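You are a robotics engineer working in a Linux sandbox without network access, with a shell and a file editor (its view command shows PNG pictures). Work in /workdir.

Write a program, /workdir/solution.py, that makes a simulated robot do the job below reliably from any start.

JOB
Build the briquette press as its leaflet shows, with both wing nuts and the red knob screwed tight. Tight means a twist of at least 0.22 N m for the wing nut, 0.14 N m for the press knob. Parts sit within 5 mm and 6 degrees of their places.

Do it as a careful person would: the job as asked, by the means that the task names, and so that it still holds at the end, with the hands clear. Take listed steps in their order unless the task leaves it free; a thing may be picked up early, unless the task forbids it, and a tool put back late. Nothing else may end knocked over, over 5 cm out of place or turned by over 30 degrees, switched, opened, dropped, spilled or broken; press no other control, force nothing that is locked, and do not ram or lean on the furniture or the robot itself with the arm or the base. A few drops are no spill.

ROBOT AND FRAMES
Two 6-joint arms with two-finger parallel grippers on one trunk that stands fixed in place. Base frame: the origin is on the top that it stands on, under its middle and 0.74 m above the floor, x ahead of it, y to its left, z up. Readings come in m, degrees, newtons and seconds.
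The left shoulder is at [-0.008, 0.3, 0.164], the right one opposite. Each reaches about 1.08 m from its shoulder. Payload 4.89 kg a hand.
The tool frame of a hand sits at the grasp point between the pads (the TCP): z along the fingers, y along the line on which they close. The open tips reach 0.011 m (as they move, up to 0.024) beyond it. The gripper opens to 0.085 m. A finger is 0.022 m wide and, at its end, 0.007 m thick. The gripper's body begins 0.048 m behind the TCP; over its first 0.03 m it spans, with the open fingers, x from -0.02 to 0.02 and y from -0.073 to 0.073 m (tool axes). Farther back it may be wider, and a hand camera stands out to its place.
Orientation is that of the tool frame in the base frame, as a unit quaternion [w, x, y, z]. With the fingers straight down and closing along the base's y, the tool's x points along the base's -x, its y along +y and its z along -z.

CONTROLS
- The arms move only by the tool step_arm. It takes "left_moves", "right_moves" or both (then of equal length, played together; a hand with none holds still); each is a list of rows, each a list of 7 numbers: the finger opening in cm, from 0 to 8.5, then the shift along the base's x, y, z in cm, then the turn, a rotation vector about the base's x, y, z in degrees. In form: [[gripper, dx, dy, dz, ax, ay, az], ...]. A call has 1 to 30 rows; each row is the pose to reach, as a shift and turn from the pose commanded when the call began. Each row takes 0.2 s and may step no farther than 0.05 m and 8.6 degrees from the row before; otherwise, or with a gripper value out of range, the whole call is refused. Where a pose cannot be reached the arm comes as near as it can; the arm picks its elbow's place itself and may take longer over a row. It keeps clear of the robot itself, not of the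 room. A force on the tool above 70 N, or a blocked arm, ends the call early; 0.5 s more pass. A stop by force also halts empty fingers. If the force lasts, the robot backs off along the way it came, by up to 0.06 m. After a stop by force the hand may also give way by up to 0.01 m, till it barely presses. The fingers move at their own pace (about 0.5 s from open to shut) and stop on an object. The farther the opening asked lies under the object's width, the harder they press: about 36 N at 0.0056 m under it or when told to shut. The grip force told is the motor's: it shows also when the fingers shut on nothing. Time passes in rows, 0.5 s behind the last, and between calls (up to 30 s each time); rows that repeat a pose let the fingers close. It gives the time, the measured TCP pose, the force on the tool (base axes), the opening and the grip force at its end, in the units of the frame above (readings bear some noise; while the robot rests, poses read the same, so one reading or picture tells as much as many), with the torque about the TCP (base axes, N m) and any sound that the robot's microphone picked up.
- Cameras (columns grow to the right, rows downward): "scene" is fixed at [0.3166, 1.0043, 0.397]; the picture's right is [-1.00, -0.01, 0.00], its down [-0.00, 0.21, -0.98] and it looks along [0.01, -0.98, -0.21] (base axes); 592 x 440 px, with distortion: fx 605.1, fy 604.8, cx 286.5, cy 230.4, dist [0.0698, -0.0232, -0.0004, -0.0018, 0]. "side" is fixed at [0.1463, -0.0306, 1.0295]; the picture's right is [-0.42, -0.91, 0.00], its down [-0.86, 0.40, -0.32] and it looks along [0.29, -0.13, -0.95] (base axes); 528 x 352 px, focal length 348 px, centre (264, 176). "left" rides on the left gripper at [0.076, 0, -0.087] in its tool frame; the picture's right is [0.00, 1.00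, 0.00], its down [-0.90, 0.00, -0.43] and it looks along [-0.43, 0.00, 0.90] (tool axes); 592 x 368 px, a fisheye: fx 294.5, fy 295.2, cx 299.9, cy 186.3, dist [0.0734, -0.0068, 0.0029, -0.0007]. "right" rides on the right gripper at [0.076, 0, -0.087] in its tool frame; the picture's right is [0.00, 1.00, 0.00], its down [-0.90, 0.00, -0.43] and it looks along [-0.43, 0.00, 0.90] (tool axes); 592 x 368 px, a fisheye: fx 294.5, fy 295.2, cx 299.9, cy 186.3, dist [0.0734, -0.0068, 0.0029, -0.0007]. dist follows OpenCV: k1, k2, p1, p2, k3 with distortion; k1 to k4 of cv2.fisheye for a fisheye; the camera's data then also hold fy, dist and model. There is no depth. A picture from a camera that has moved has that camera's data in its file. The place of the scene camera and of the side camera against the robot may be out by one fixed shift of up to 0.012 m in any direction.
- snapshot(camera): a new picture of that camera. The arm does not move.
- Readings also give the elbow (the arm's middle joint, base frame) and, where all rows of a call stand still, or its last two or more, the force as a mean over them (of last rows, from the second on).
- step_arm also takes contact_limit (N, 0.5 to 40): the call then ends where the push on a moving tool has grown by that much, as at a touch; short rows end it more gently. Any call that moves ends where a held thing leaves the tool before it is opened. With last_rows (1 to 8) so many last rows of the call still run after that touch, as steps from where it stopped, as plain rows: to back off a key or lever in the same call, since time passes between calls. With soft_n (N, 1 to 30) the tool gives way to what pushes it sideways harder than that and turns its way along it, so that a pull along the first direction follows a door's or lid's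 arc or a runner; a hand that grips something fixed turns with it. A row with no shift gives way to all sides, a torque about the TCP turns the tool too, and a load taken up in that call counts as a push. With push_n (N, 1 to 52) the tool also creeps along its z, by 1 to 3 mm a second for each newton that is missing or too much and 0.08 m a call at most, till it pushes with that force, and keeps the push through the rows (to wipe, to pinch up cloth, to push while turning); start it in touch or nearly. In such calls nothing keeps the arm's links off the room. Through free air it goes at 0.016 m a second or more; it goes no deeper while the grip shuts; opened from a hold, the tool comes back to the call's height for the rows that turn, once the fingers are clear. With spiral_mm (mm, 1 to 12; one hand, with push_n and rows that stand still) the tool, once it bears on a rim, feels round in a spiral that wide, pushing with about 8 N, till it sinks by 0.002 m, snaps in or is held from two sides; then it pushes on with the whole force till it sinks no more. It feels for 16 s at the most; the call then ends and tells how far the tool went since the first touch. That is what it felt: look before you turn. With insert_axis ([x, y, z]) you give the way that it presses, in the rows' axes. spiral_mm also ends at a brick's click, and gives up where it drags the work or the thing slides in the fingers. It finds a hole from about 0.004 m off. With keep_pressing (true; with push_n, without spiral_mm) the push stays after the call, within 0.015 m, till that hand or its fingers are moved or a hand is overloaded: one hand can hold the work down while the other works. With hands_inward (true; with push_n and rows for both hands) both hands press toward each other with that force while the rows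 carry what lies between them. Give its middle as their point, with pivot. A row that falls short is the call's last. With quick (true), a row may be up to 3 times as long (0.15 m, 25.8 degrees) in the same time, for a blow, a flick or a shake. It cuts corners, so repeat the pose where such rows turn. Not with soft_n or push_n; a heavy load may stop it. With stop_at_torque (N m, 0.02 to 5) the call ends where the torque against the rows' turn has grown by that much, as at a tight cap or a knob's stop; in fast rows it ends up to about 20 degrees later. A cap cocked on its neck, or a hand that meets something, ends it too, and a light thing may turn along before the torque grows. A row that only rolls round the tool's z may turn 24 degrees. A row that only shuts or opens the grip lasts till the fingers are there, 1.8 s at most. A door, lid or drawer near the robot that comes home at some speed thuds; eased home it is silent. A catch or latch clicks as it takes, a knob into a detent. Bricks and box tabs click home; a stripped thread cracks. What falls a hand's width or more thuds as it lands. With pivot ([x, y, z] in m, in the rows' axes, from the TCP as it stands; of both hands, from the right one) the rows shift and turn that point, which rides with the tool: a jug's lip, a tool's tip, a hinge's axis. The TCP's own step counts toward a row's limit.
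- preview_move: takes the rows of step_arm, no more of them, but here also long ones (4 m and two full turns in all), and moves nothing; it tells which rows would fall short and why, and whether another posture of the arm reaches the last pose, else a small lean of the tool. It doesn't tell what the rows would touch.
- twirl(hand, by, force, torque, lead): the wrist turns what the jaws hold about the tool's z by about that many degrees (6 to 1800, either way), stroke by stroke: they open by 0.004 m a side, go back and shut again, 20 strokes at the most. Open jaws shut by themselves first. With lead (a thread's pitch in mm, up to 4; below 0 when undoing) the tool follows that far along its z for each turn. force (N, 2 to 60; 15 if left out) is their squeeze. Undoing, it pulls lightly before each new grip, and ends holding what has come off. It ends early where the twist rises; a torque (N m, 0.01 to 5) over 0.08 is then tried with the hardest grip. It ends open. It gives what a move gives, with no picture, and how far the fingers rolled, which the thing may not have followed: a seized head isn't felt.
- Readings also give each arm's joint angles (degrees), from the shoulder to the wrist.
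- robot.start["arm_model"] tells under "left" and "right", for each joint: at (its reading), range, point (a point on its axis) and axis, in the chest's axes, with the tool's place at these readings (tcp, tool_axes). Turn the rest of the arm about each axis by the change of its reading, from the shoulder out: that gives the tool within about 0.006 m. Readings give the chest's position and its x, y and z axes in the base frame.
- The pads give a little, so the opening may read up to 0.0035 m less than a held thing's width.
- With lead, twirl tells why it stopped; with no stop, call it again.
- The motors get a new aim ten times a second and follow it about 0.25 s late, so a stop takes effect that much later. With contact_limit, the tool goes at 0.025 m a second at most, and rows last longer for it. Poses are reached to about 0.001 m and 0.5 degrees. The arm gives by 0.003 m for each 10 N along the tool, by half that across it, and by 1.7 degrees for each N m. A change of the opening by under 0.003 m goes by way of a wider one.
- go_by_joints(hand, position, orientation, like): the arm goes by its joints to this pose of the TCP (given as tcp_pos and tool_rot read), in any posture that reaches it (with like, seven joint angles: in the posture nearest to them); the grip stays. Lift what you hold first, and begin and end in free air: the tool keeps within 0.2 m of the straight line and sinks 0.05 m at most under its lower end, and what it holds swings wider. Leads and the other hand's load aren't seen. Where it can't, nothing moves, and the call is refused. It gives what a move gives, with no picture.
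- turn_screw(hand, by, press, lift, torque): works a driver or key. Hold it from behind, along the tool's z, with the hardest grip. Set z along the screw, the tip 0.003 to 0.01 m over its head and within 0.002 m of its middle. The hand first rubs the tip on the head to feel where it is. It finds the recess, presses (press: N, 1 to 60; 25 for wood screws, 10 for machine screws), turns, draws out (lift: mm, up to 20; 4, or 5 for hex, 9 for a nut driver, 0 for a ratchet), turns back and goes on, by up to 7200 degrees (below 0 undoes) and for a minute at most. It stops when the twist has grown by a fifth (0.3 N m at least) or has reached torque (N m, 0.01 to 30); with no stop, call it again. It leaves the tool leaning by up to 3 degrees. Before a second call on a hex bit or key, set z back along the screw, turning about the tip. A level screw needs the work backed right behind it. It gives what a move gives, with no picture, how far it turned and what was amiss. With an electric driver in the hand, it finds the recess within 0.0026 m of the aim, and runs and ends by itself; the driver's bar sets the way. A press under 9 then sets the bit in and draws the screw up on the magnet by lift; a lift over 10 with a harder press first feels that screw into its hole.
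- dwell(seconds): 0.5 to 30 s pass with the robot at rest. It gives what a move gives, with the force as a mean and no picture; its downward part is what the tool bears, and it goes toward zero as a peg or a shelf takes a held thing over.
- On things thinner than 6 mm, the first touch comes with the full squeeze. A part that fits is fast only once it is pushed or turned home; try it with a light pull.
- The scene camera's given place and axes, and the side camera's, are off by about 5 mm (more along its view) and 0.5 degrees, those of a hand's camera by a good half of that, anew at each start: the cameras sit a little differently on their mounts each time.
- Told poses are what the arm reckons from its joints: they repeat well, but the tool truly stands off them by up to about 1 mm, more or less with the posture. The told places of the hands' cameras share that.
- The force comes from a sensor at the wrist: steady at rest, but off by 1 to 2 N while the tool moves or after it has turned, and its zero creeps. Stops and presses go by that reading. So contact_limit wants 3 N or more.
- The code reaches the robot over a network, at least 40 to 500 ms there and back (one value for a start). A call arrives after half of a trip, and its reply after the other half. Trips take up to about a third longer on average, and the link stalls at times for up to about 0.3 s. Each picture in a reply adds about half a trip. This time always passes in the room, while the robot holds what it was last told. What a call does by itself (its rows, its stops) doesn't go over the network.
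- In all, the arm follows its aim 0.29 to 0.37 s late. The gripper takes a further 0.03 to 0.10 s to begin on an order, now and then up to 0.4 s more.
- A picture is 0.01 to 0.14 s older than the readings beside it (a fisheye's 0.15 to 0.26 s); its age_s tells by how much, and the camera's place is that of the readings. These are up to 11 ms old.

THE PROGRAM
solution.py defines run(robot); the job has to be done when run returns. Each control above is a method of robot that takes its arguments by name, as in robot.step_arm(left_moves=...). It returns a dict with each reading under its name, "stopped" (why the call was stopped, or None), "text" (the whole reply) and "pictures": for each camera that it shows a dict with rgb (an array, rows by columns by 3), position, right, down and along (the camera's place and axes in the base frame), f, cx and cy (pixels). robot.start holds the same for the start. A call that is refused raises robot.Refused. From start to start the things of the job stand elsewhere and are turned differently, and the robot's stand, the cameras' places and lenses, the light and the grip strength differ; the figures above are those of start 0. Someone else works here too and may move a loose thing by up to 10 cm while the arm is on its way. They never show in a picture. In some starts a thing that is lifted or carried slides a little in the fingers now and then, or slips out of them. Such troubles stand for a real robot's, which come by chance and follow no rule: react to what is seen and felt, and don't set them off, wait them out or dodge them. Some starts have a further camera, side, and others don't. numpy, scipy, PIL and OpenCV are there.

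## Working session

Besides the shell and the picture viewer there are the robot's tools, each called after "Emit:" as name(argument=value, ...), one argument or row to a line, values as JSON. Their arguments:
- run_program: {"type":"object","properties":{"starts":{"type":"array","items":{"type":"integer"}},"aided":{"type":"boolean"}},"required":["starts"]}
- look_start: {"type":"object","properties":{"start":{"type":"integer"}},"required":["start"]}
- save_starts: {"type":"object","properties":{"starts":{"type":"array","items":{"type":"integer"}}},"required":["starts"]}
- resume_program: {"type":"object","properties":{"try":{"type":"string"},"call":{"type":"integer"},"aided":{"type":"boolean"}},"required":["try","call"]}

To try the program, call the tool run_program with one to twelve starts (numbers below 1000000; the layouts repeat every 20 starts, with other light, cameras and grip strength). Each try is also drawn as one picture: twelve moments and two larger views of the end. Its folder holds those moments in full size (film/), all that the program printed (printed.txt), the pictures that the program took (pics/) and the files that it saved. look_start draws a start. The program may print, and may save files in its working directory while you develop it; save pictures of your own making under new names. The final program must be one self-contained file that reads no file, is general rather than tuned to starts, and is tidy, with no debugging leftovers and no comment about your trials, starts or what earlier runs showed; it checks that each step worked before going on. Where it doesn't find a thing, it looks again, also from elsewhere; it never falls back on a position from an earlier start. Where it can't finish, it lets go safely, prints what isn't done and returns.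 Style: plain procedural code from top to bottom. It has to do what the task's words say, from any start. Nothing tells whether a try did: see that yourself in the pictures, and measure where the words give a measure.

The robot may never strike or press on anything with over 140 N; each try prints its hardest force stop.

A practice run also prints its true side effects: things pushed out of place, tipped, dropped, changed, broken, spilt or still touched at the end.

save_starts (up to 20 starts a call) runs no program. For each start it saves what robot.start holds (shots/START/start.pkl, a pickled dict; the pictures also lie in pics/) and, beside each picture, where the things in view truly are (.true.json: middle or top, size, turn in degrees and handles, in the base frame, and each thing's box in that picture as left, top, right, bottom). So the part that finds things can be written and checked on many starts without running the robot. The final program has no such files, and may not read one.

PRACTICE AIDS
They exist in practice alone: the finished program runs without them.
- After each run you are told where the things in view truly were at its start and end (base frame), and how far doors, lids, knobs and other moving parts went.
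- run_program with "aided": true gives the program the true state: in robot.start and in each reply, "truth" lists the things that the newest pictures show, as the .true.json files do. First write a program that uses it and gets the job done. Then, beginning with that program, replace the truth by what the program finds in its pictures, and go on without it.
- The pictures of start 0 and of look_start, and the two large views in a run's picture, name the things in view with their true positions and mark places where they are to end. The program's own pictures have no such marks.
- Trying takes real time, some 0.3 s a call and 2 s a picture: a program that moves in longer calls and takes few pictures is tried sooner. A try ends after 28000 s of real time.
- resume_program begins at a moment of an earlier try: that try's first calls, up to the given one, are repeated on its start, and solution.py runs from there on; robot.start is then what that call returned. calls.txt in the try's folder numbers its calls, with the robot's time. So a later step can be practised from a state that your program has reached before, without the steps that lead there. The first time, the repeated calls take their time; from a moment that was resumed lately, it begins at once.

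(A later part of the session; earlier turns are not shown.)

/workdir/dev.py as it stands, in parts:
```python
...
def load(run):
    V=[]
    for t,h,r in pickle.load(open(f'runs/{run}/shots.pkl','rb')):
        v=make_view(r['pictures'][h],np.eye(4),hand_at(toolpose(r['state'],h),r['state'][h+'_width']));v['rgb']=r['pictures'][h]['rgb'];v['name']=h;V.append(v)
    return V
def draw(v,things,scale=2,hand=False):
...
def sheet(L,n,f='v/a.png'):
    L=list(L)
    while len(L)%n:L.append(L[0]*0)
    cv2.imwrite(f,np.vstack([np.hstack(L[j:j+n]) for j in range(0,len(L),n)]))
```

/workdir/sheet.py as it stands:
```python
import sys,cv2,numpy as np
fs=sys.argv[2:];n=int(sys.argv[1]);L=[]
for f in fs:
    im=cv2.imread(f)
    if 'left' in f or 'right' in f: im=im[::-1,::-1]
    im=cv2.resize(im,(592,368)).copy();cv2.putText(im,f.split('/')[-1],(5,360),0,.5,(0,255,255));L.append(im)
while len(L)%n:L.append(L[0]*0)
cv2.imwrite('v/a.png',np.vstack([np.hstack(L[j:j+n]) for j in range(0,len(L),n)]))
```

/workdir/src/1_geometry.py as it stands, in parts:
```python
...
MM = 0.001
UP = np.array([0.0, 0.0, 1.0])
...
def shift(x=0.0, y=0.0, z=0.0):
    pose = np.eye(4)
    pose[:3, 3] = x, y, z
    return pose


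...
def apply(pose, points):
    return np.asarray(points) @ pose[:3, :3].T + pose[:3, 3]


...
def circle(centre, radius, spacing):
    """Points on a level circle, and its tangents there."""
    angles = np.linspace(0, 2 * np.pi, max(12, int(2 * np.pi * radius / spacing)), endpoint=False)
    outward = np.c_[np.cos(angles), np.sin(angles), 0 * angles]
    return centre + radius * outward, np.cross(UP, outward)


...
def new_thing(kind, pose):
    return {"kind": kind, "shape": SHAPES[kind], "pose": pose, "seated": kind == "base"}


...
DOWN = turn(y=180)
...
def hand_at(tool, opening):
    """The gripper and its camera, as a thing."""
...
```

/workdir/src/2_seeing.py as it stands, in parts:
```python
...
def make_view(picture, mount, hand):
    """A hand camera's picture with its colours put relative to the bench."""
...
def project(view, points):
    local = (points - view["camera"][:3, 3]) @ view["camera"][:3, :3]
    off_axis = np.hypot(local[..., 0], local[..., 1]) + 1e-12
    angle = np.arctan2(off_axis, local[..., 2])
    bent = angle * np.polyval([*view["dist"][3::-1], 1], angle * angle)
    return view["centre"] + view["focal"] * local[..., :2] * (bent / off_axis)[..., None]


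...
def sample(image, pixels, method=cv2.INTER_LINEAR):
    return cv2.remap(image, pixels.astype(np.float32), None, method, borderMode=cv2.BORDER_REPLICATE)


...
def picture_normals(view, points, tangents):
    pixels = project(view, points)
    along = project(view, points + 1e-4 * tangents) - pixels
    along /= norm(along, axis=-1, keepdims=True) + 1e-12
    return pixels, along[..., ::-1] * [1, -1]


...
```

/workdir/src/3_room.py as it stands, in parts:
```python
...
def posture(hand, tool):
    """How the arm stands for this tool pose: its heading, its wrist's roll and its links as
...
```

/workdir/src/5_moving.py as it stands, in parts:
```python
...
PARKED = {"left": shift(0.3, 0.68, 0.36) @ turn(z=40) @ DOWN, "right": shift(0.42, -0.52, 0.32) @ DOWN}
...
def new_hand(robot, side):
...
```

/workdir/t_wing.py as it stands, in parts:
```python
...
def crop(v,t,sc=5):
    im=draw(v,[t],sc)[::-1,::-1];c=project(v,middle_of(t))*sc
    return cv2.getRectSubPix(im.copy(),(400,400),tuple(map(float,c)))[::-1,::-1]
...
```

View /workdir/start0/pics/000_side.png

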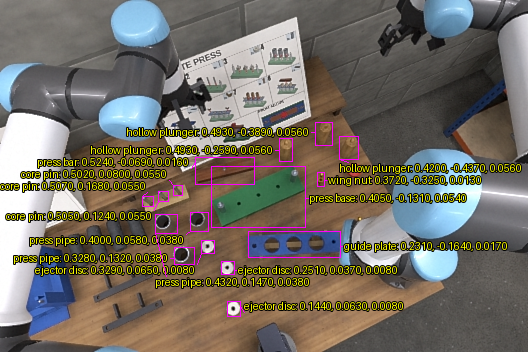

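```bash
cd /workdir && cat >> dev.py <<'EOF'
from PIL import Image
def logged(run):
    L,C=pickle.load(open(f'runs/{run}/log.pkl','rb'));return {e['n']:e for e in L},C
def logview(run,e):
    rgb=np.array(Image.open(f"runs/{run}/pics/{e['n']:03d}_{e.get('side','right')}.png").convert('RGB'))
    v=make_view(dict(e['pic'],rgb=rgb),e['mount'],hand_at(e['tool'],e['width']));v['rgb']=rgb
    T=[dict(new_thing(k,p),seated=s) for k,p,s in e['things']]
    return v,T
EOF
cat > show.py <<'EOF'
# show.py RUN [crop=x0,y0,x1,y1] [s=scale] [raw] n n n
from dev import *
run=sys.argv[1];L,C=logged(run);crop=None;s=1;raw=False;ns=[];cols=2
for a in sys.argv[2:]:
    if a.startswith('crop='):crop=eval(a[5:])
    elif a.startswith('s='):s=eval(a[2:])
    elif a.startswith('c='):cols=eval(a[2:])
    elif a=='raw':raw=True
    else:ns.append(int(a))
O=[]
for n in ns:
    v,T=logview(run,L[n]);im=draw(v,[] if raw else T,s)
    if crop: im=im[int(crop[1]*s):int(crop[3]*s),int(crop[0]*s):int(crop[2]*s)].copy()
    cv2.putText(im,str(n),(5,15),0,.5,(0,255,255));O.append(im)
sheet(O,min(cols,len(O)))
EOF
ls runs/012_start0/pics | head -30; python show.py 012_start0 crop=200,90,400,250 s=3 71 97 110 149
```

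```text
000_left.json
000_left.png
000_right.json
000_right.png
000_scene.json
000_scene.png
000_side.json
000_side.png
004_right.json
004_right.png
006_right.json
006_right.png
009_right.json
009_right.png
011_right.json
011_right.png
014_right.json
014_right.png
016_right.json
016_right.png
019_right.json
019_right.png
021_right.json
021_right.png
024_right.json
024_right.png
026_right.json
026_right.png
030_right.json
030_right.pngTraceback (most recent call last):
  File "/workdir/show.py", line 12, in <module>
    v,T=logview(run,L[n]);im=draw(v,[] if raw else T,s)
        ~~~~~~~^^^^^^^^^^
  File "/workdir/dev.py", line 31, in logview
    rgb=np.array(Image.open(f"runs/{run}/pics/{e['n']:03d}_{e.get('side','right')}.png").convert('RGB'))
                 ~~~~~~~~~~^^^^^^^^^^^^^^^^^^^^^^^^^^^^^^^^^^^^^^^^^^^^^^^^^^^^^^^^^^^^^
    fp = builtins.open(filename, "rb")
FileNotFoundError: [Errno 2] No such file or directory: 'runs/012_start0/pics/071_right.png'
```

View /workdir/v/a.png

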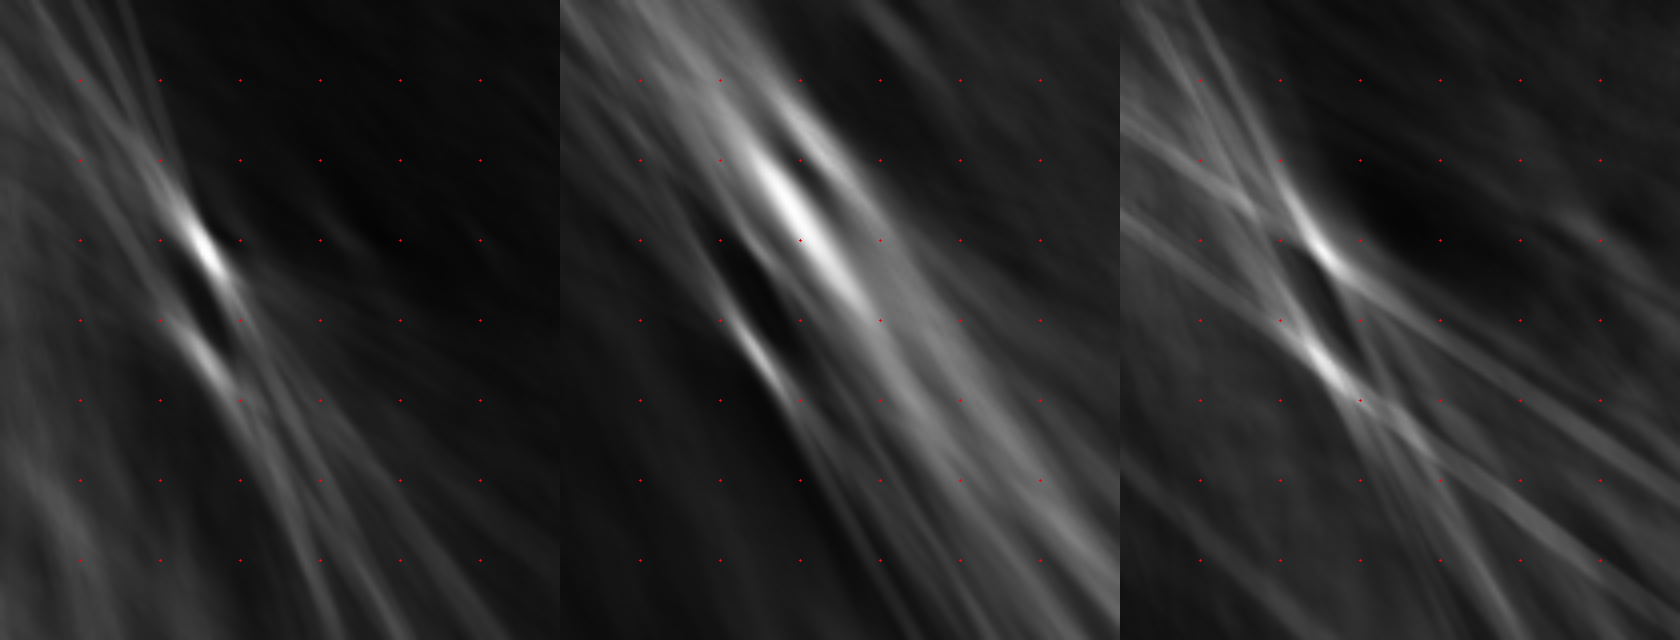

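```bash
cd /workdir && ls runs/012_start0/pics | grep png | tr '\n' ' '; ls runs/012_start0; sed -n 60,75p runs/012_start0/calls.txt | cut -c1-150; du -sh runs; df -h . | tail -1
```

```text
000_left.png 000_right.png 000_scene.png 000_side.png 004_right.png 006_right.png 009_right.png 011_right.png 014_right.png 016_right.png 019_right.png 021_right.png 024_right.png 026_right.png 030_right.png 038_right.png 044_right.png 047_right.png 055_right.png 061_right.png 064_right.png 072_right.png 078_right.png 082_right.png 088_right.png 094_right.png 098_right.png 104_right.png 110_right.png 113_right.png 120_right.png 125_right.png 129_right.png 135_right.png 140_right.png 144_right.png 149_right.png 155_right.png 158_right.png 164_right.png 170_right.png 173_right.png 179_right.png 188_right.png 190_right.png 192_right.png 195_right.png 201_right.png 210_right.png 213_right.png 215_right.png 218_right.png 227_right.png 229_right.png 231_right.png 235_right.png 242_right.png 245_right.png 247_right.png 250_right.png 258_right.png 260_right.png 262_right.png 265_right.png 267_right.png 270_right.png 273_right.png 275_right.png 277_right.png 281_right.png 283_right.png 285_right.png 288_right.png 290_right.png 292_right.png calls.txt
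film
film.png
log.pkl
log.txt
pics
printed.txt
solution.py
60 105.2 s step_arm
61 106.2 s step_arm
62 107.7 s step_arm
63 107.8 s snapshot
64 109.4 s preview_move
65 112.4 s step_arm
66 112.5 s snapshot
67 113.7 s step_arm
68 117.6 s step_arm
69 119.2 s step_arm
70 124.5 s step_arm
71 124.6 s snapshot
72 125.9 s step_arm
73 129.8 s step_arm
74 130.9 s step_arm
75 132.4 s step_arm
428M	runs
/dev/vda        252G  2.0G   80G   3% /
```

```bash
cd /workdir && python - <<'EOF'
s=open('dev.py').read()
s=s.replace("""L,C=pickle.load(open(f'runs/{run}/log.pkl','rb'));return""","""L,C=pickle.load(open(f'runs/{run}/log.pkl','rb'))
    F=sorted(glob.glob(f'runs/{run}/pics/*.png'),key=lambda f:int(f.split('/')[-1].split('_')[0]))[-len(L):]
    for e,f in zip(L,F):e['file']=f
    return""").replace("""f"runs/{run}/pics/{e['n']:03d}_{e.get('side','right')}.png\"""","e['file']")
open('dev.py','w').write(s)
EOF
python show.py 012_start0 crop=200,60,400,220 s=3 71 97 110 149
```

```text
(no output)
```

View /workdir/v/a.png

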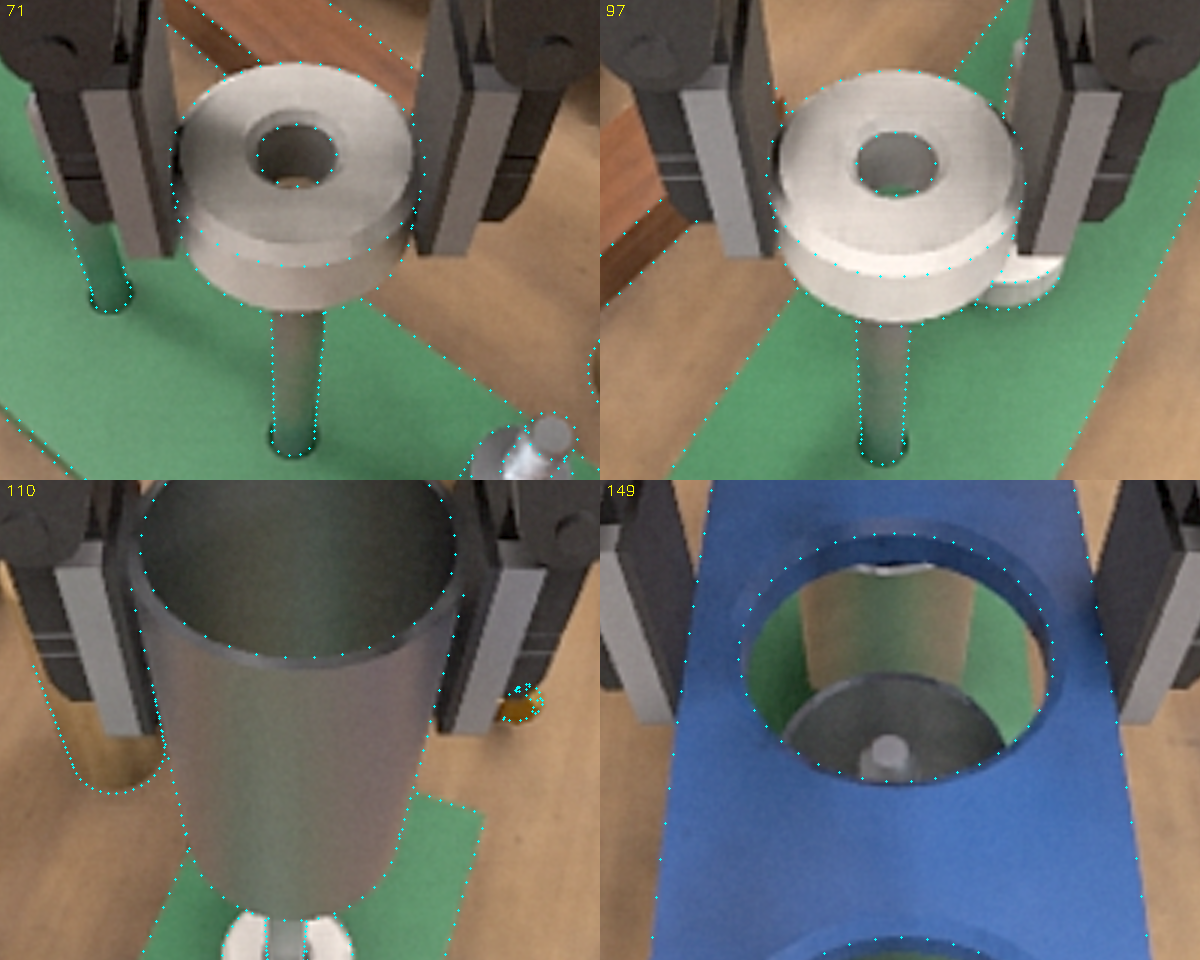

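```bash
cd /workdir && cat > t_disc.py <<'EOF'
from dev import *
from scipy.optimize import minimize
# circles seen on held discs and on standing discs (close looks)
items=[]
for run in ['012_start0','012_start14','012_start6']:
    L,C=logged(run)
    for n,e in L.items():
        if e['load'] and e['things'][-1][0]=='disc' and e['grasp'] is not None:
            v,T=logview(run,e);items.append((run,n,v,e['tool']@inv(e['grasp']),'held'))
print([(r,n) for r,n,*_ in items])
def score(v,P,r,z,arc):
    eye=apply(inv(P),v['camera'][:3,3]);b=np.arctan2(eye[1],eye[0]);a=b+np.radians(np.linspace(*arc,40))
    o=np.c_[np.cos(a),np.sin(a),0*a];pts=apply(P,o*r*MM+[0,0,z*MM]);t=np.cross(UP,o)@P[:3,:3].T
    px,nn=picture_normals(v,pts,t);return np.sqrt(norm(sample(v['detail'],(px+.6*nn)[None])-sample(v['detail'],(px-.6*nn)[None]),axis=2)).mean()
O=[]
for run,n,v,P,_ in items[:6]:
    im=cv2.resize(v['rgb'][:,:,::-1],None,fx=5,fy=5,interpolation=cv2.INTER_CUBIC)
    for r,z,c in [(16.3,16,(0,0,255)),(18,12.5,(0,255,0)),(18,1.5,(255,255,0)),(7,16,(255,0,255)),(5.5,14.5,(0,255,255))]:
        for x,y in (project(v,apply(P,circle([0,0,z*MM],r*MM,.002)[0]))+.5)*5-.5: cv2.circle(im,(int(x),int(y)),1,c,-1)
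    O.append(im[::-1,::-1][350:900,1200:1800])
sheet(O,3)
EOF
python t_disc.py
```

```text
[('012_start0', 71), ('012_start0', 84), ('012_start0', 97), ('012_start14', 71), ('012_start14', 84), ('012_start14', 97), ('012_start6', 71), ('012_start6', 76), ('012_start6', 93)]
```

View /workdir/v/a.png

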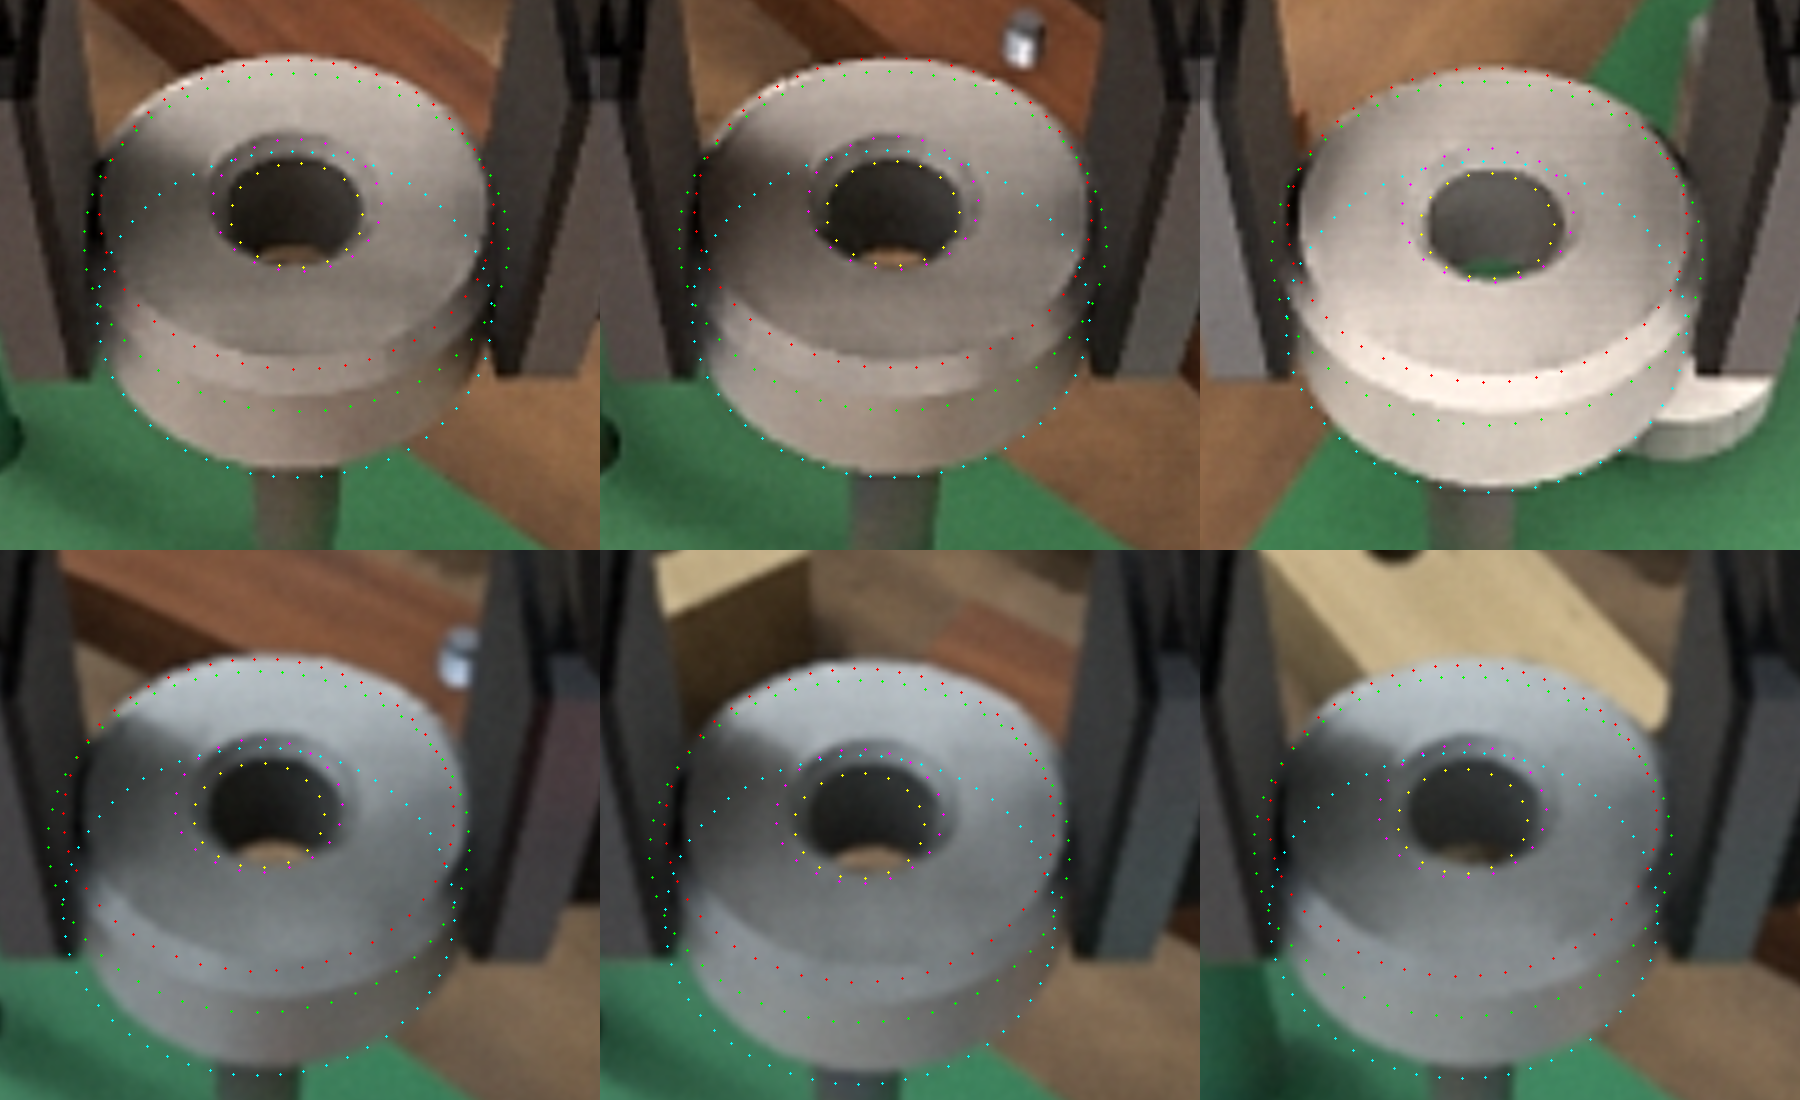

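```bash
cd /workdir && cat >> t_disc.py <<'EOF'
def total(p,offs,its):
    s=0
    for (run,n,v,P,_),o in zip(its,offs):
        Q=shift(o[0]*MM,o[1]*MM)@P
        s+=score(v,Q,p[0],p[1],(-180,180))+.5*score(v,Q,p[2],p[3],(-60,60))+.5*score(v,Q,p[2],p[4],(-70,70))+.5*score(v,Q,p[5],p[6],(60,300))
    return -s
its=items[:7];p=np.array([16,16,17.8,13,2,5.5,14.5]);offs=np.zeros((len(its),2))
for it in range(4):
    for i in range(len(its)):
        g=[(total(p,[o],[its[i]]),o) for o in (offs[i]+np.array(d) for d in product(np.arange(-1.5,1.6,.25)/(1+it),repeat=2))];offs[i]=min(g,key=lambda a:a[0])[1]
    p=minimize(total,p,(offs,its),method='Powell',bounds=[(a-1.2,a+1.2) for a in p],options=dict(maxfev=400)).x;print(p)
print(offs)
EOF
python t_disc.py
```

```text
[('012_start0', 71), ('012_start0', 84), ('012_start0', 97), ('012_start14', 71), ('012_start14', 84), ('012_start14', 97), ('012_start6', 71), ('012_start6', 76), ('012_start6', 93)]
[16.06 16.27 17.89 13.64  1.45  5.65 14.45]
[16.07 16.28 17.91 13.69  1.52  5.67 14.43]
[16.07 16.25 17.94 13.7   1.59  5.67 14.43]
[16.09 16.24 17.94 13.72  1.57  5.66 14.45]
[[ 0.38  0.58]
 [ 0.25  0.  ]
 [-0.46 -0.56]
 [ 1.38 -0.62]
 [ 1.62 -0.29]
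 [ 1.48 -0.1 ]
 [-0.12  1.75]]
```

```bash
cd /workdir && cat runs/012_start16/printed.txt | head -30; grep -v "base True\|  down" runs/012_start16/log.txt | head -75 | cut -c1-170
```

```text
Trouble with a disc: it left the fingers.
Trouble with a disc: it left the fingers.
Trouble with a pipe: it left the fingers.
Trouble with a plate: the base is not where it was seen before.
Trouble with a plate: the base is not where it was seen before.
Trouble with a plate: the base is not where it was seen before.
Trouble with a plate: the base is not where it was seen before.
Trouble with a plate: the base is not where it was seen before.
Trouble with a plate: the base is not where it was seen before.
Trouble with a plate: the base is not where it was seen before.
Trouble with a plate: the base is not where it was seen before.
Trouble with a plate: the base is not where it was seen before.
Trouble with a plate: the base is not where it was seen before.
Not done: plate, nut, nut, plunger, plunger, plunger, bar, knob
t 968.3 calls 409 cpu 80
[41 94] survey 22 [ 2.3  2.7  1.5  0.3 -0.  -0.2] 
[41 94] PICK pin [524.   71.9   5. ] tilt 0 lean 0 cost 0.5 w 10
[44 116]   seen 0.90 [ 0.2 -0.4  0.   0.   0.  -0. ] truth-est [0.6 0.9 0. ] tilt 0
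[48 124] picked True w 9.9
[50 129]   in hand 1.13 [ 0.6 -0.7  0.1  0.   0.3  0. ] truth-est [ 0.8  0.9 -0.4] tilt 0
[55 137]   seated True 0.88 [ 0.2  0.1 -0. ] truth-est [0.6 0.5 0. ] tilt 0
[55 137] PICK pin [526.  115.8   5. ] tilt 0 lean 0 cost 1.6 w 10
[58 142]   seen 0.87 [-0.1 -0.2  0.   0.   0.   0. ] truth-est [0.8 1.3 0. ] tilt 0
[62 150] picked True w 9.6
[64 154]   in hand 1.16 [ 0.1 -0.4 -0.1 -0.   0.5  0. ] truth-est [0.8 1.3 0.1] tilt 0
[69 162]   seated True 0.90 [ 0.1  0.  -0. ] truth-est [0.4 0.8 0. ] tilt 0
[69 162] PICK pin [528.  159.7   5. ] tilt 0 lean 0 cost 1.6 w 10
[72 167]   seen 0.92 [-0.2 -0.2  0.   0.   0.   0. ] truth-est [0.8 0.5 0. ] tilt 0
[76 175] picked True w 9.9
[78 179]   in hand 1.19 [ 1.4 -0.  -4.4 -0.  -1.5 -0. ] truth-est [ 3.7  0.9 -4.2] tilt 0
[83 187]   seated True 0.62 [0.2 0.5 0. ] truth-est [2.3 0.9 0. ] tilt 4
[83 187] PICK disc [281.7  77.3   0. ] tilt 0 lean 0 cost 5.4 w 36
[86 193]   seen 1.22 [ 0.1  0.2  0.   0.   0.  -0. ] truth-est [1.2 0.6 0.8] tilt 0
[89 201] picked True w 35.7
[90 205]    ! step_arm stopped in row 12 (right hand): the held thing left the tool; the commanded pose is now th {'heard': 'thud'}
[98 222]   stock 3 cpu 1 {} []
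[98 222] PICK disc [293.5  49.4   0. ] tilt 0 lean 0 cost 5.2 w 36
[101 229]   seen 1.22 [0.1 0.1 0.  0.  0.  0. ] truth-est [0.5 1.5 0.8] tilt 0
[104 237] picked True w 35.7
[106 242]   in hand 0.84 [-1.3  0.4  0.5 -0.  -1.2 -0. ] truth-est [ 0.4 -0.3  1.7] tilt 0
[111 251]   seated True 1.08 [ 0.1 -0.9 -0. ] truth-est [0.4 0.8 0.8] tilt 0
[111 251] PICK disc [196.6  45.5   0. ] tilt 0 lean 0 cost 5.2 w 36
[114 257]   seen 1.22 [-0.3  0.3  0.   0.   0.   0. ] truth-est [0.7 1.2 0.8] tilt 0
[117 265] picked True w 35.1
[119 270]   in hand 0.96 [-3.9 -0.1  4.1  0.  -4.2 -0. ] truth-est [-1.6 -1.9  5.4] tilt 0
[124 280]   seated True 1.12 [-0.  -0.9 -0. ] truth-est [0.2 1.1 0.8] tilt 0
[124 280] PICK disc [133.6  67.3   0. ] tilt 0 lean 0 cost 5.7 w 36
[127 286]   seen 1.22 [0.4 0.2 0.  0.  0.  0. ] truth-est [1.  0.5 0.8] tilt 0
[130 294] picked True w 35.7
[131 297]    ! step_arm stopped in row 9 (right hand): the held thing left the tool; the commanded pose is now the {}
[140 318]   stock 3 cpu 1 {} []
[140 318] PICK disc [136.5  69.9   0. ] tilt 0 lean 0 cost 5.1 w 36
[143 323]   seen 1.22 [-0.1  0.3  0.   0.   0.   0. ] truth-est [0.6 0.8 0.8] tilt 0
[146 331] picked True w 34.8
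[148 336]   in hand 0.72 [-1.1  0.2  1.2  0.  -1.1 -0. ] truth-est [-0.2 -0.7  1.9] tilt 0
[153 343]   in hand 0.78 [-0.7 -0.   0.4 -0.  -1.2 -0. ] truth-est [-0.  -0.7  3. ] tilt 0
[156 362]    ! step_arm stopped in row 2 (right hand): it sank and bears again, or is held from two sides; the com {}
[160 367]   seated True 1.12 [-0.1  0.7 -0. ] truth-est [0.4 1.2 0.8] tilt 0
[160 367] PICK pipe [414.4 173.9   0. ] tilt 0 lean 0 cost 0.3 w 41
[163 371]   seen 0.97 [-0.5  0.5  0.   0.   0.   0. ] truth-est [1.1 0.6 0.5] tilt 0
[166 378] picked True w 40.0
[167 381]    ! step_arm stopped in row 7 (right hand): the held thing left the tool; the commanded pose is now the {}
[175 399]   stock 3 cpu 1 {} []
[175 399] PICK pipe [414.3 174.2   0. ] tilt 0 lean 0 cost 0.3 w 41
[178 404]   seen 0.94 [-0.3  0.3  0.   0.   0.  -0. ] truth-est [1.  0.5 0.5] tilt 0
[181 411] picked True w 40.9
[183 416]   in hand 1.05 [-0.3  0.3 -0.5 -0.  -0.2  0. ] truth-est [ 0.5  0.9 -0.5] tilt 0
[188 427]   seated True 1.08 [0.5 0.5 0. ] truth-est [1.1 0.7 0.5] tilt 0
[188 427] PICK pipe [348.4 119.3   0. ] tilt 0 lean 0 cost 0.3 w 41
[191 432]   seen 0.99 [-0.2  0.3  0.   0.   0.  -0. ] truth-est [0.7 1.4 0.5] tilt 0
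[194 439] picked True w 40.3
[196 443]   in hand 1.04 [-0.6  0.5  4.7 -0.   0.3  0. ] truth-est [0.8 0.3 0.7] tilt 0
[201 454]   seated True 1.04 [ 0.4 -0.2  0. ] truth-est [0.4 0.8 0.5] tilt 0
[201 454] PICK pipe [498.9  -2.1   0. ] tilt 0 lean 0 cost 0.3 w 41
[204 457]   seen 1.12 [-0.3  0.8  0.   0.   0.   0. ] truth-est [0.5 0.3 0.5] tilt 0
[207 465] picked True w 40.9
[209 468]   in hand 1.10 [ 0.3 -0.  -0.3  0.  -0.1  0. ] truth-est [ 0.6  0.9 -0.6] tilt 0
[214 479]   seated True 1.10 [ 0.5  0.3 -0. ] truth-est [1.4 0.7 0.5] tilt 0
[214 479] PICK plate [ 249.3 -146.    12. ] tilt 0 lean 0 cost 0.8 w 58
[217 483]   seen 1.24 [-1.7  0.8  0.   0.   0.   0.1] truth-est [1.1 1.8 0. ] tilt 0
[220 492] picked True w 58.0
[222 495]   in hand 1.15 [ 0.3  1.   0.1 -0.   0.6 -0. ] truth-est [0.6 2.  0.4] tilt 0
[222 495]   base False 0.00 [-0.  0. -0.]
[234 528]   stock 3 cpu 1 {} []
[234 528] PICK plate [ 248.3 -146.4   12. ] tilt 1 lean 1 cost 0.8 w 58
[237 533]   seen 1.24 [-0.5  0.7 -0.   0.  -0.  -0.4] truth-est [ 1.3  1.  -0. ] tilt 0
[240 542] picked True w 58.0
[242 545]   in hand 1.18 [ 0.4  0.8  0.8  0.  -0.1  0. ] truth-est [0.5 1.6 0.6] tilt 1
[242 545]   base False 0.00 [0. 0. 0.]
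[254 578]   stock 3 cpu 1 {} []
```

```bash
cd /workdir && cat t_plan.py; cat layouts.py | head -20; python - <<'EOF'
from dev import *
class R: start=pickle.load(open('shots/0/start.pkl','rb'))
for s in ('left','right'):
    h=new_hand(R,s);print(s,h['root'],h['offset'],R.start['arm_model'][s]['range'],R.start['arm_model'][s]['at'])
h=new_hand(R,'left')
for P in [h['tool'],PARKED['left'],shift(0.6,0.45,0.4)@DOWN,shift(0.55,0.55,0.4)@DOWN,shift(-0.3,0.55,0.4)@DOWN,shift(-0.35,0.3,0.4)@DOWN]:
    a=posture(h,P);print(P[:3,3],a['heading'],a['roll'],a['near'][[11,12,13,-4]],a['far'][[0,-1]])
EOF
grep -n "meet" runs/012_start6/log.txt | head -3; for s in 0 6 14 16; do echo $s $(grep -c "picked True" runs/012_start$s/log.txt) $(grep -c "left the tool" runs/012_start$s/log.txt); done
```

```text
from dev import *
import dev
class R: start=pickle.load(open('shots/0/start.pkl','rb'))
def world(s):
    import os
    if os.path.exists(f'v/full{s}.pkl'): W=pickle.load(open(f'v/full{s}.pkl','rb'));return [dict(t,shape=SHAPES.get(t['kind'],t['shape'])) for t in W]
    V=load(f'008_start{s}');W=[new_thing(k,p) for k,p in pickle.load(open(f'v/world{s}.pkl','rb'))][:2]
    for h in('left','right'): fit([[w] for w in W],[v for v in V if v['name']==h],[],reaches=(9,7,5,3,2,1.5),camera_play=CAMERA_PLAY)
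    W+=find_shelf(V)+[new_thing('rest',shift(z=-.012)@W[1]['pose'])];find_standing(V,W);W.append(find_clutter(V,W))
    pickle.dump(W,open(f'v/full{s}.pkl','wb'));return W
def desc(p): return '%.0f/%.0f'%(tilt_of(p['tool']@DOWN),tilt_of(p['goal']@p['grasp']@DOWN))+' c%.1f'%p['cost']
if __name__=='__main__':
  for s in map(int,sys.argv[1:]):
    W=world(s);hand=new_hand(R,'right');o=[];t0=time.process_time()
    for kind,places,z,entry in STEPS:
        for x in places:
            seat=W[0]['pose']@shift(x*MM,0,z*MM);stop=shift(z=STOP_SHORT.get(kind,0))@seat
            for k in range(3):
                p=plan_fitting(hand,loose(W,kind),stop,W)
                if p:break
                p=plan_shifting(hand,loose(W,kind),W)
                if not p:break
                o.append(f'[shift {kind} {desc(p)} w{p["width"]*1000:.0f} {(p["part"]["pose"][:2,3]*1000).round()}->{(p["goal"][:2,3]*1000).round()}]');p['part']['pose']=p['goal'];hand['tool']=shift(z=.1)@p['goal']@p['grasp'];p=None
            if not p: o.append(kind+' FAIL');part=loose(W,kind)[0];part['pose']=seat;part['seated']=True;continue
            o.append(f'{kind[:3]} {desc(p).replace("0/0 ","")}'+(' stud' if p['width']<.009 else ''));p['part']['pose']=p['goal']@shift(z=-STOP_SHORT.get(kind,0));p['part']['seated']=True;hand['tool']=shift(z=.05)@p['goal']@p['grasp']
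    print(s,len(W),'shelf %.3f'%W[2]['pose'][0,3],'cpu %.0f'%(time.process_time()-t0),'|'.join(o),flush=True)
import json,glob,numpy as np,cv2
def truth(i):
    T={}
    for f in glob.glob(f'shots/{i}/pics/*.true.json'):
        for t in json.load(open(f))['things']:
            T[(t['name'],tuple(t['centre']))]=t
    return list(T.values())
if __name__=='__main__':
    by={}
    tiles=[]
    for i in range(20):
        im=np.full((300,400,3),255,np.uint8)
        T=truth(i)
        for t in T:
            by.setdefault(t['name'],[]).append(t['centre']+[t['yaw']]+t['size']+t['foot_top_z'])
            c=np.array(t['centre'][:2]);a=np.radians(t['yaw']);u=np.array([np.cos(a),np.sin(a)]);v=np.array([-u[1],u[0]])
            P=[c+sx*u*t['size'][0]/2+sy*v*t['size'][1]/2 for sx,sy in[(1,1),(1,-1),(-1,-1),(-1,1)]]
            Q=np.array([[(0.28-p[1])*480,(0.65-p[0])*480] for p in P]).astype(np.int32)
            col={'press base':(0,160,0),'guide plate':(200,0,0),'press bar':(30,60,140),'press knob':(0,0,255),'wing nut':(0,200,220),'hollow plunger':(60,140,200),'press pipe':(60,60,60),'ejector disc':(200,180,180),'core pin':(200,0,200)}.get(t['name'],(0,0,0))
            cv2.fillPoly(im,[Q],col)
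left [0.06 0.42 0.16] -0.13397480999999997 [[-170.0, 170.0], [-95.0, 112.0], [0.0, 0.0], [2.0, 164.0], [-66.0, 273.0], [-170.0, 170.0], [-175.0, 175.0]] [29.51, 22.08, 0.0, 64.71, 86.84, 89.99, 29.54]
right [ 0.06 -0.42  0.16] 0.13399649999999996 [[-170.0, 170.0], [-95.0, 112.0], [0.0, 0.0], [2.0, 164.0], [-66.0, 273.0], [-170.0, 170.0], [-175.0, 175.0]] [-34.73, 1.41, 0.0, 96.56, 98.08, 90.07, -34.78]
[ 0.56 -0.02  0.34] -29.510956796192957 29.510956796192957 [[ 0.01  0.33  0.16  0.07]
 [-0.    0.31  0.16  0.07]
 [-0.02  0.29  0.16  0.07]
 [ 0.13  0.22  0.56  0.05]] [[ 0.2   0.34  0.56  0.04]
 [ 0.56 -0.02  0.52  0.04]]
[0.3  0.68 0.36] 69.53562188459665 -29.535621884596658 [[0.16 0.38 0.16 0.07]
 [0.18 0.37 0.16 0.07]
 [0.2  0.37 0.16 0.07]
 [0.13 0.22 0.56 0.05]] [[0.   0.27 0.56 0.04]
 [0.3  0.68 0.54 0.04]]
[0.6  0.45 0.4 ] 17.539993750353464 -17.539993750353464 [[0.09 0.32 0.16 0.07]
 [0.1  0.3  0.16 0.07]
 [0.11 0.27 0.16 0.07]
 [0.13 0.3  0.59 0.05]] [[0.09 0.43 0.59 0.04]
 [0.6  0.45 0.58 0.04]]
[0.55 0.55 0.4 ] 30.196873645050122 -30.196873645050125 [[0.11 0.33 0.16 0.07]
 [0.12 0.31 0.16 0.07]
 [0.14 0.29 0.16 0.07]
 [0.13 0.3  0.59 0.05]] [[0.06 0.42 0.59 0.04]
 [0.55 0.55 0.58 0.04]]
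[-0.3   0.55  0.4 ] 180.60210217455548 179.39789782544455 [[0.06 0.52 0.16 0.07]
 [0.06 0.55 0.16 0.07]
 [0.06 0.57 0.16 0.07]
 [0.19 0.56 0.57 0.05]] [[ 0.19  0.42  0.57  0.04]
 [-0.3   0.55  0.58  0.04]]
[-0.35  0.3   0.4 ] -145.42439079946692 145.42439079946692 [[ 0.    0.5   0.16  0.07]
 [-0.01  0.53  0.16  0.07]
 [-0.03  0.55  0.16  0.07]
 [ 0.05  0.58  0.58  0.05]] [[ 0.13  0.47  0.58  0.04]
 [-0.35  0.3   0.58  0.04]]
42:[82 148]    ! preview_move  {'right hand would fall short': 'row 3 (row 3: the arm would meet the other arm; short by 0.034 m and 4.0 degrees; another posture of the arm reaches the last pose)'}
45:[83 148]    ! preview_move  {'right hand would fall short': 'row 3, 4 (row 3: the arm would meet the other arm; short by 0.034 m and 4.0 degrees; another posture of the arm reaches the last pose)'}
48:[84 148]    ! preview_move  {'right hand would fall short': 'row 3, 4 (row 3: the arm would meet the other arm; short by 0.033 m and 3.0 degrees; another posture of the arm reaches the last pose)'}
0 12 1
6 5 0
14 19 0
16 22 3
```

View /workdir/runs/012_start0/film.png

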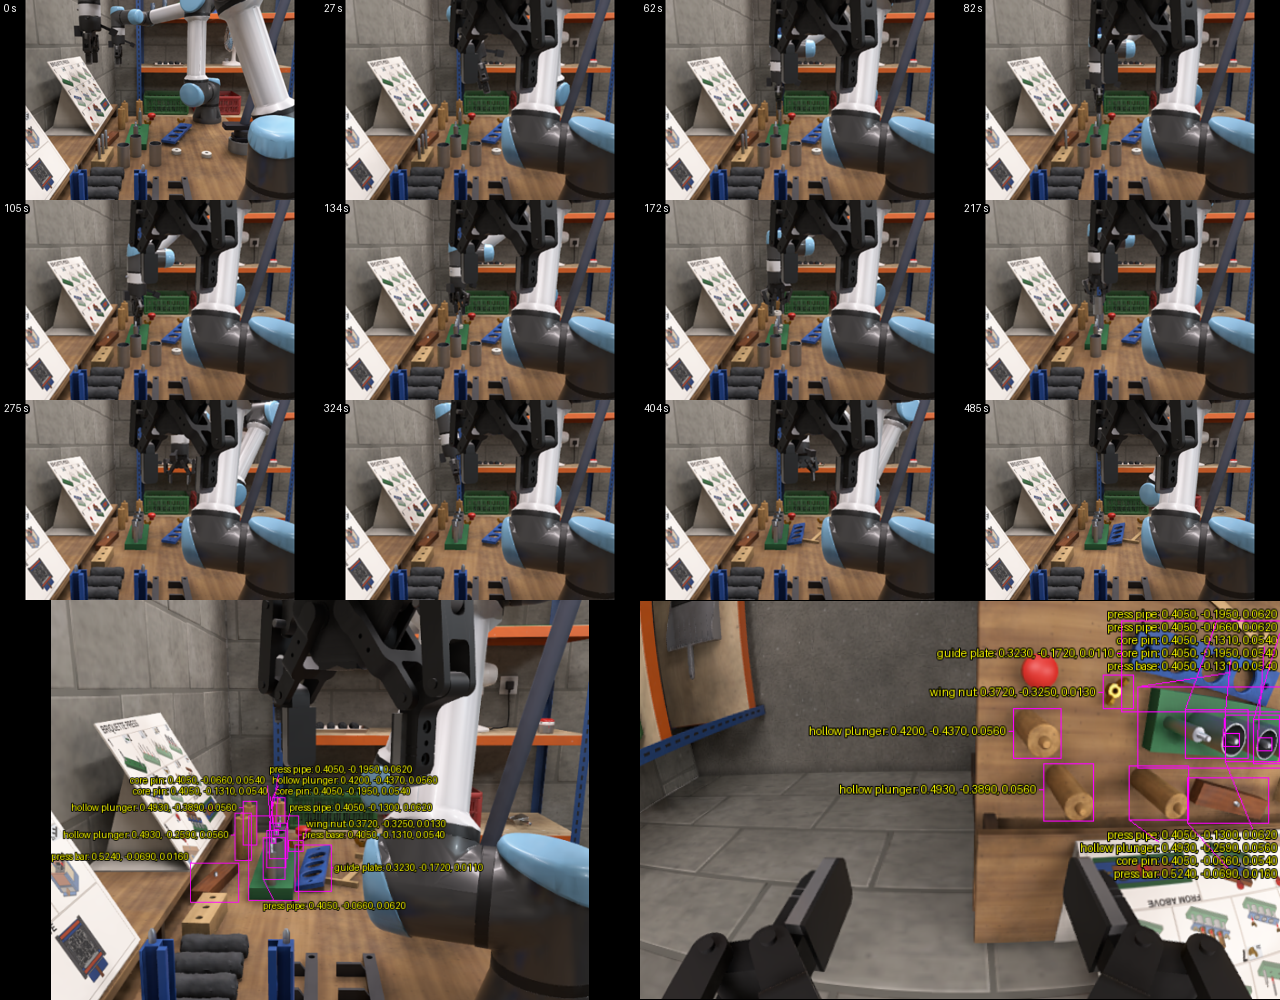

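```bash
cd /workdir && python - <<'EOF'
from dev import *
for i in range(20):
    s=pickle.load(open(f'shots/{i}/start.pkl','rb'));print(i,{k:np.round(p['position'],2).tolist() for k,p in s['pictures'].items() if k in('scene','side')},np.round(s['left_tcp_pos'],2),np.round(s['right_tcp_pos'],2))
class R: start=pickle.load(open('shots/0/start.pkl','rb'))
h=new_hand(R,'left')
for P in [shift(0.45,0.75,0.48)@DOWN,shift(0.5,0.7,0.46)@DOWN,shift(0.48,0.72,0.42)@DOWN]:
    a=posture(h,P);print(P[:3,3],a['heading'],a['roll'],a['near'][[13,-4]].ravel(),a['far'][[0]])
EOF
python sheet.py 3 shots/{1,2,3,5,7,8}/pics/*scene.png
```

```text
0 {'scene': [0.32, 1.0, 0.4], 'side': [0.15, -0.03, 1.03]} [ 0.56 -0.02  0.34] [ 0.55 -0.59  0.29]
1 {'scene': [0.6, 0.61, 0.34], 'side': [-0.11, -0.39, 1.32]} [ 0.47 -0.04  0.25] [ 0.48 -0.59  0.32]
2 {'scene': [0.09, 0.57, 0.53], 'side': [0.18, 0.11, 0.99]} [ 0.47 -0.05  0.25] [ 0.46 -0.59  0.25]
3 {'scene': [-0.04, 0.53, 0.47], 'side': [0.4, -0.45, 1.01]} [ 0.38 -0.06  0.34] [ 0.42 -0.59  0.26]
4 {'scene': [0.17, 0.65, 0.35], 'side': [0.44, -0.56, 1.02]} [ 0.47 -0.02  0.3 ] [ 0.45 -0.65  0.33]
5 {'scene': [0.16, 0.62, 0.41], 'side': [0.14, -0.27, 1.0]} [ 0.47 -0.05  0.26] [ 0.48 -0.53  0.27]
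6 {'scene': [-0.02, 0.54, 0.49], 'side': [0.59, -0.05, 0.96]} [ 0.38 -0.06  0.32] [ 0.33 -0.5   0.34]
7 {'scene': [0.3, 0.98, 0.46], 'side': [0.05, -0.15, 0.99]} [ 0.47 -0.02  0.25] [ 0.45 -0.54  0.34]
8 {'scene': [0.19, 0.62, 0.34], 'side': [0.15, -0.28, 0.99]} [ 0.47 -0.03  0.3 ] [ 0.44 -0.52  0.27]
9 {'scene': [0.01, 0.59, 0.41], 'side': [0.23, -0.56, 1.37]} [ 0.47 -0.07  0.26] [ 0.56 -0.58  0.3 ]
10 {'scene': [0.15, 0.59, 0.53], 'side': [-0.02, -0.32, 1.37]} [ 0.56 -0.02  0.32] [ 0.46 -0.6   0.31]
11 {'scene': [0.39, -1.04, 0.5], 'side': [0.12, -0.18, 1.06]} [ 0.47 -0.01  0.25] [ 0.52 -0.6   0.31]
12 {'scene': [0.03, 0.54, 0.51], 'side': [0.11, -0.36, 0.99]} [ 0.48 -0.01  0.29] [ 0.41 -0.56  0.32]
13 {'scene': [0.08, 0.57, 0.44], 'side': [0.17, -0.12, 0.97]} [ 0.56 -0.01  0.34] [ 0.34 -0.49  0.3 ]
14 {'scene': [0.15, 0.62, 0.48], 'side': [0.54, -0.17, 1.0]} [ 0.38 -0.06  0.29] [ 0.45 -0.52  0.34]
15 {'scene': [0.18, 0.63, 0.34], 'side': [0.4, -0.3, 1.04]} [ 0.39 -0.04  0.33] [ 0.41 -0.61  0.26]
16 {'scene': [-0.02, 0.55, 0.45], 'side': [0.54, -0.0, 0.99]} [ 0.38 -0.06  0.34] [ 0.42 -0.56  0.25]
17 {'scene': [0.15, 0.65, 0.33], 'side': [0.5, -0.33, 1.03]} [ 0.56 -0.    0.33] [ 0.5  -0.59  0.29]
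18 {'scene': [0.07, 0.55, 0.49], 'side': [0.15, -0.44, 0.93]} [ 0.47 -0.09  0.27] [ 0.41 -0.52  0.3 ]
19 {'scene': [0.18, 0.64, 0.41], 'side': [0.35, -0.36, 1.02]} [ 0.39 -0.02  0.35] [ 0.45 -0.52  0.29]
[0.45 0.75 0.48] 55.44313078222042 -55.44313078222042 [0.19 0.33 0.16 0.07 0.18 0.36 0.59 0.05] [[0.07 0.44 0.59 0.04]]
[0.5  0.7  0.46] 47.363536433874074 -47.363536433874074 [0.17 0.32 0.16 0.07 0.18 0.35 0.59 0.05] [[0.08 0.44 0.59 0.04]]
[0.48 0.72 0.42] 50.58799661425485 -50.58799661425485 [0.18 0.32 0.16 0.07 0.17 0.35 0.59 0.05] [[0.07 0.43 0.59 0.04]]
```

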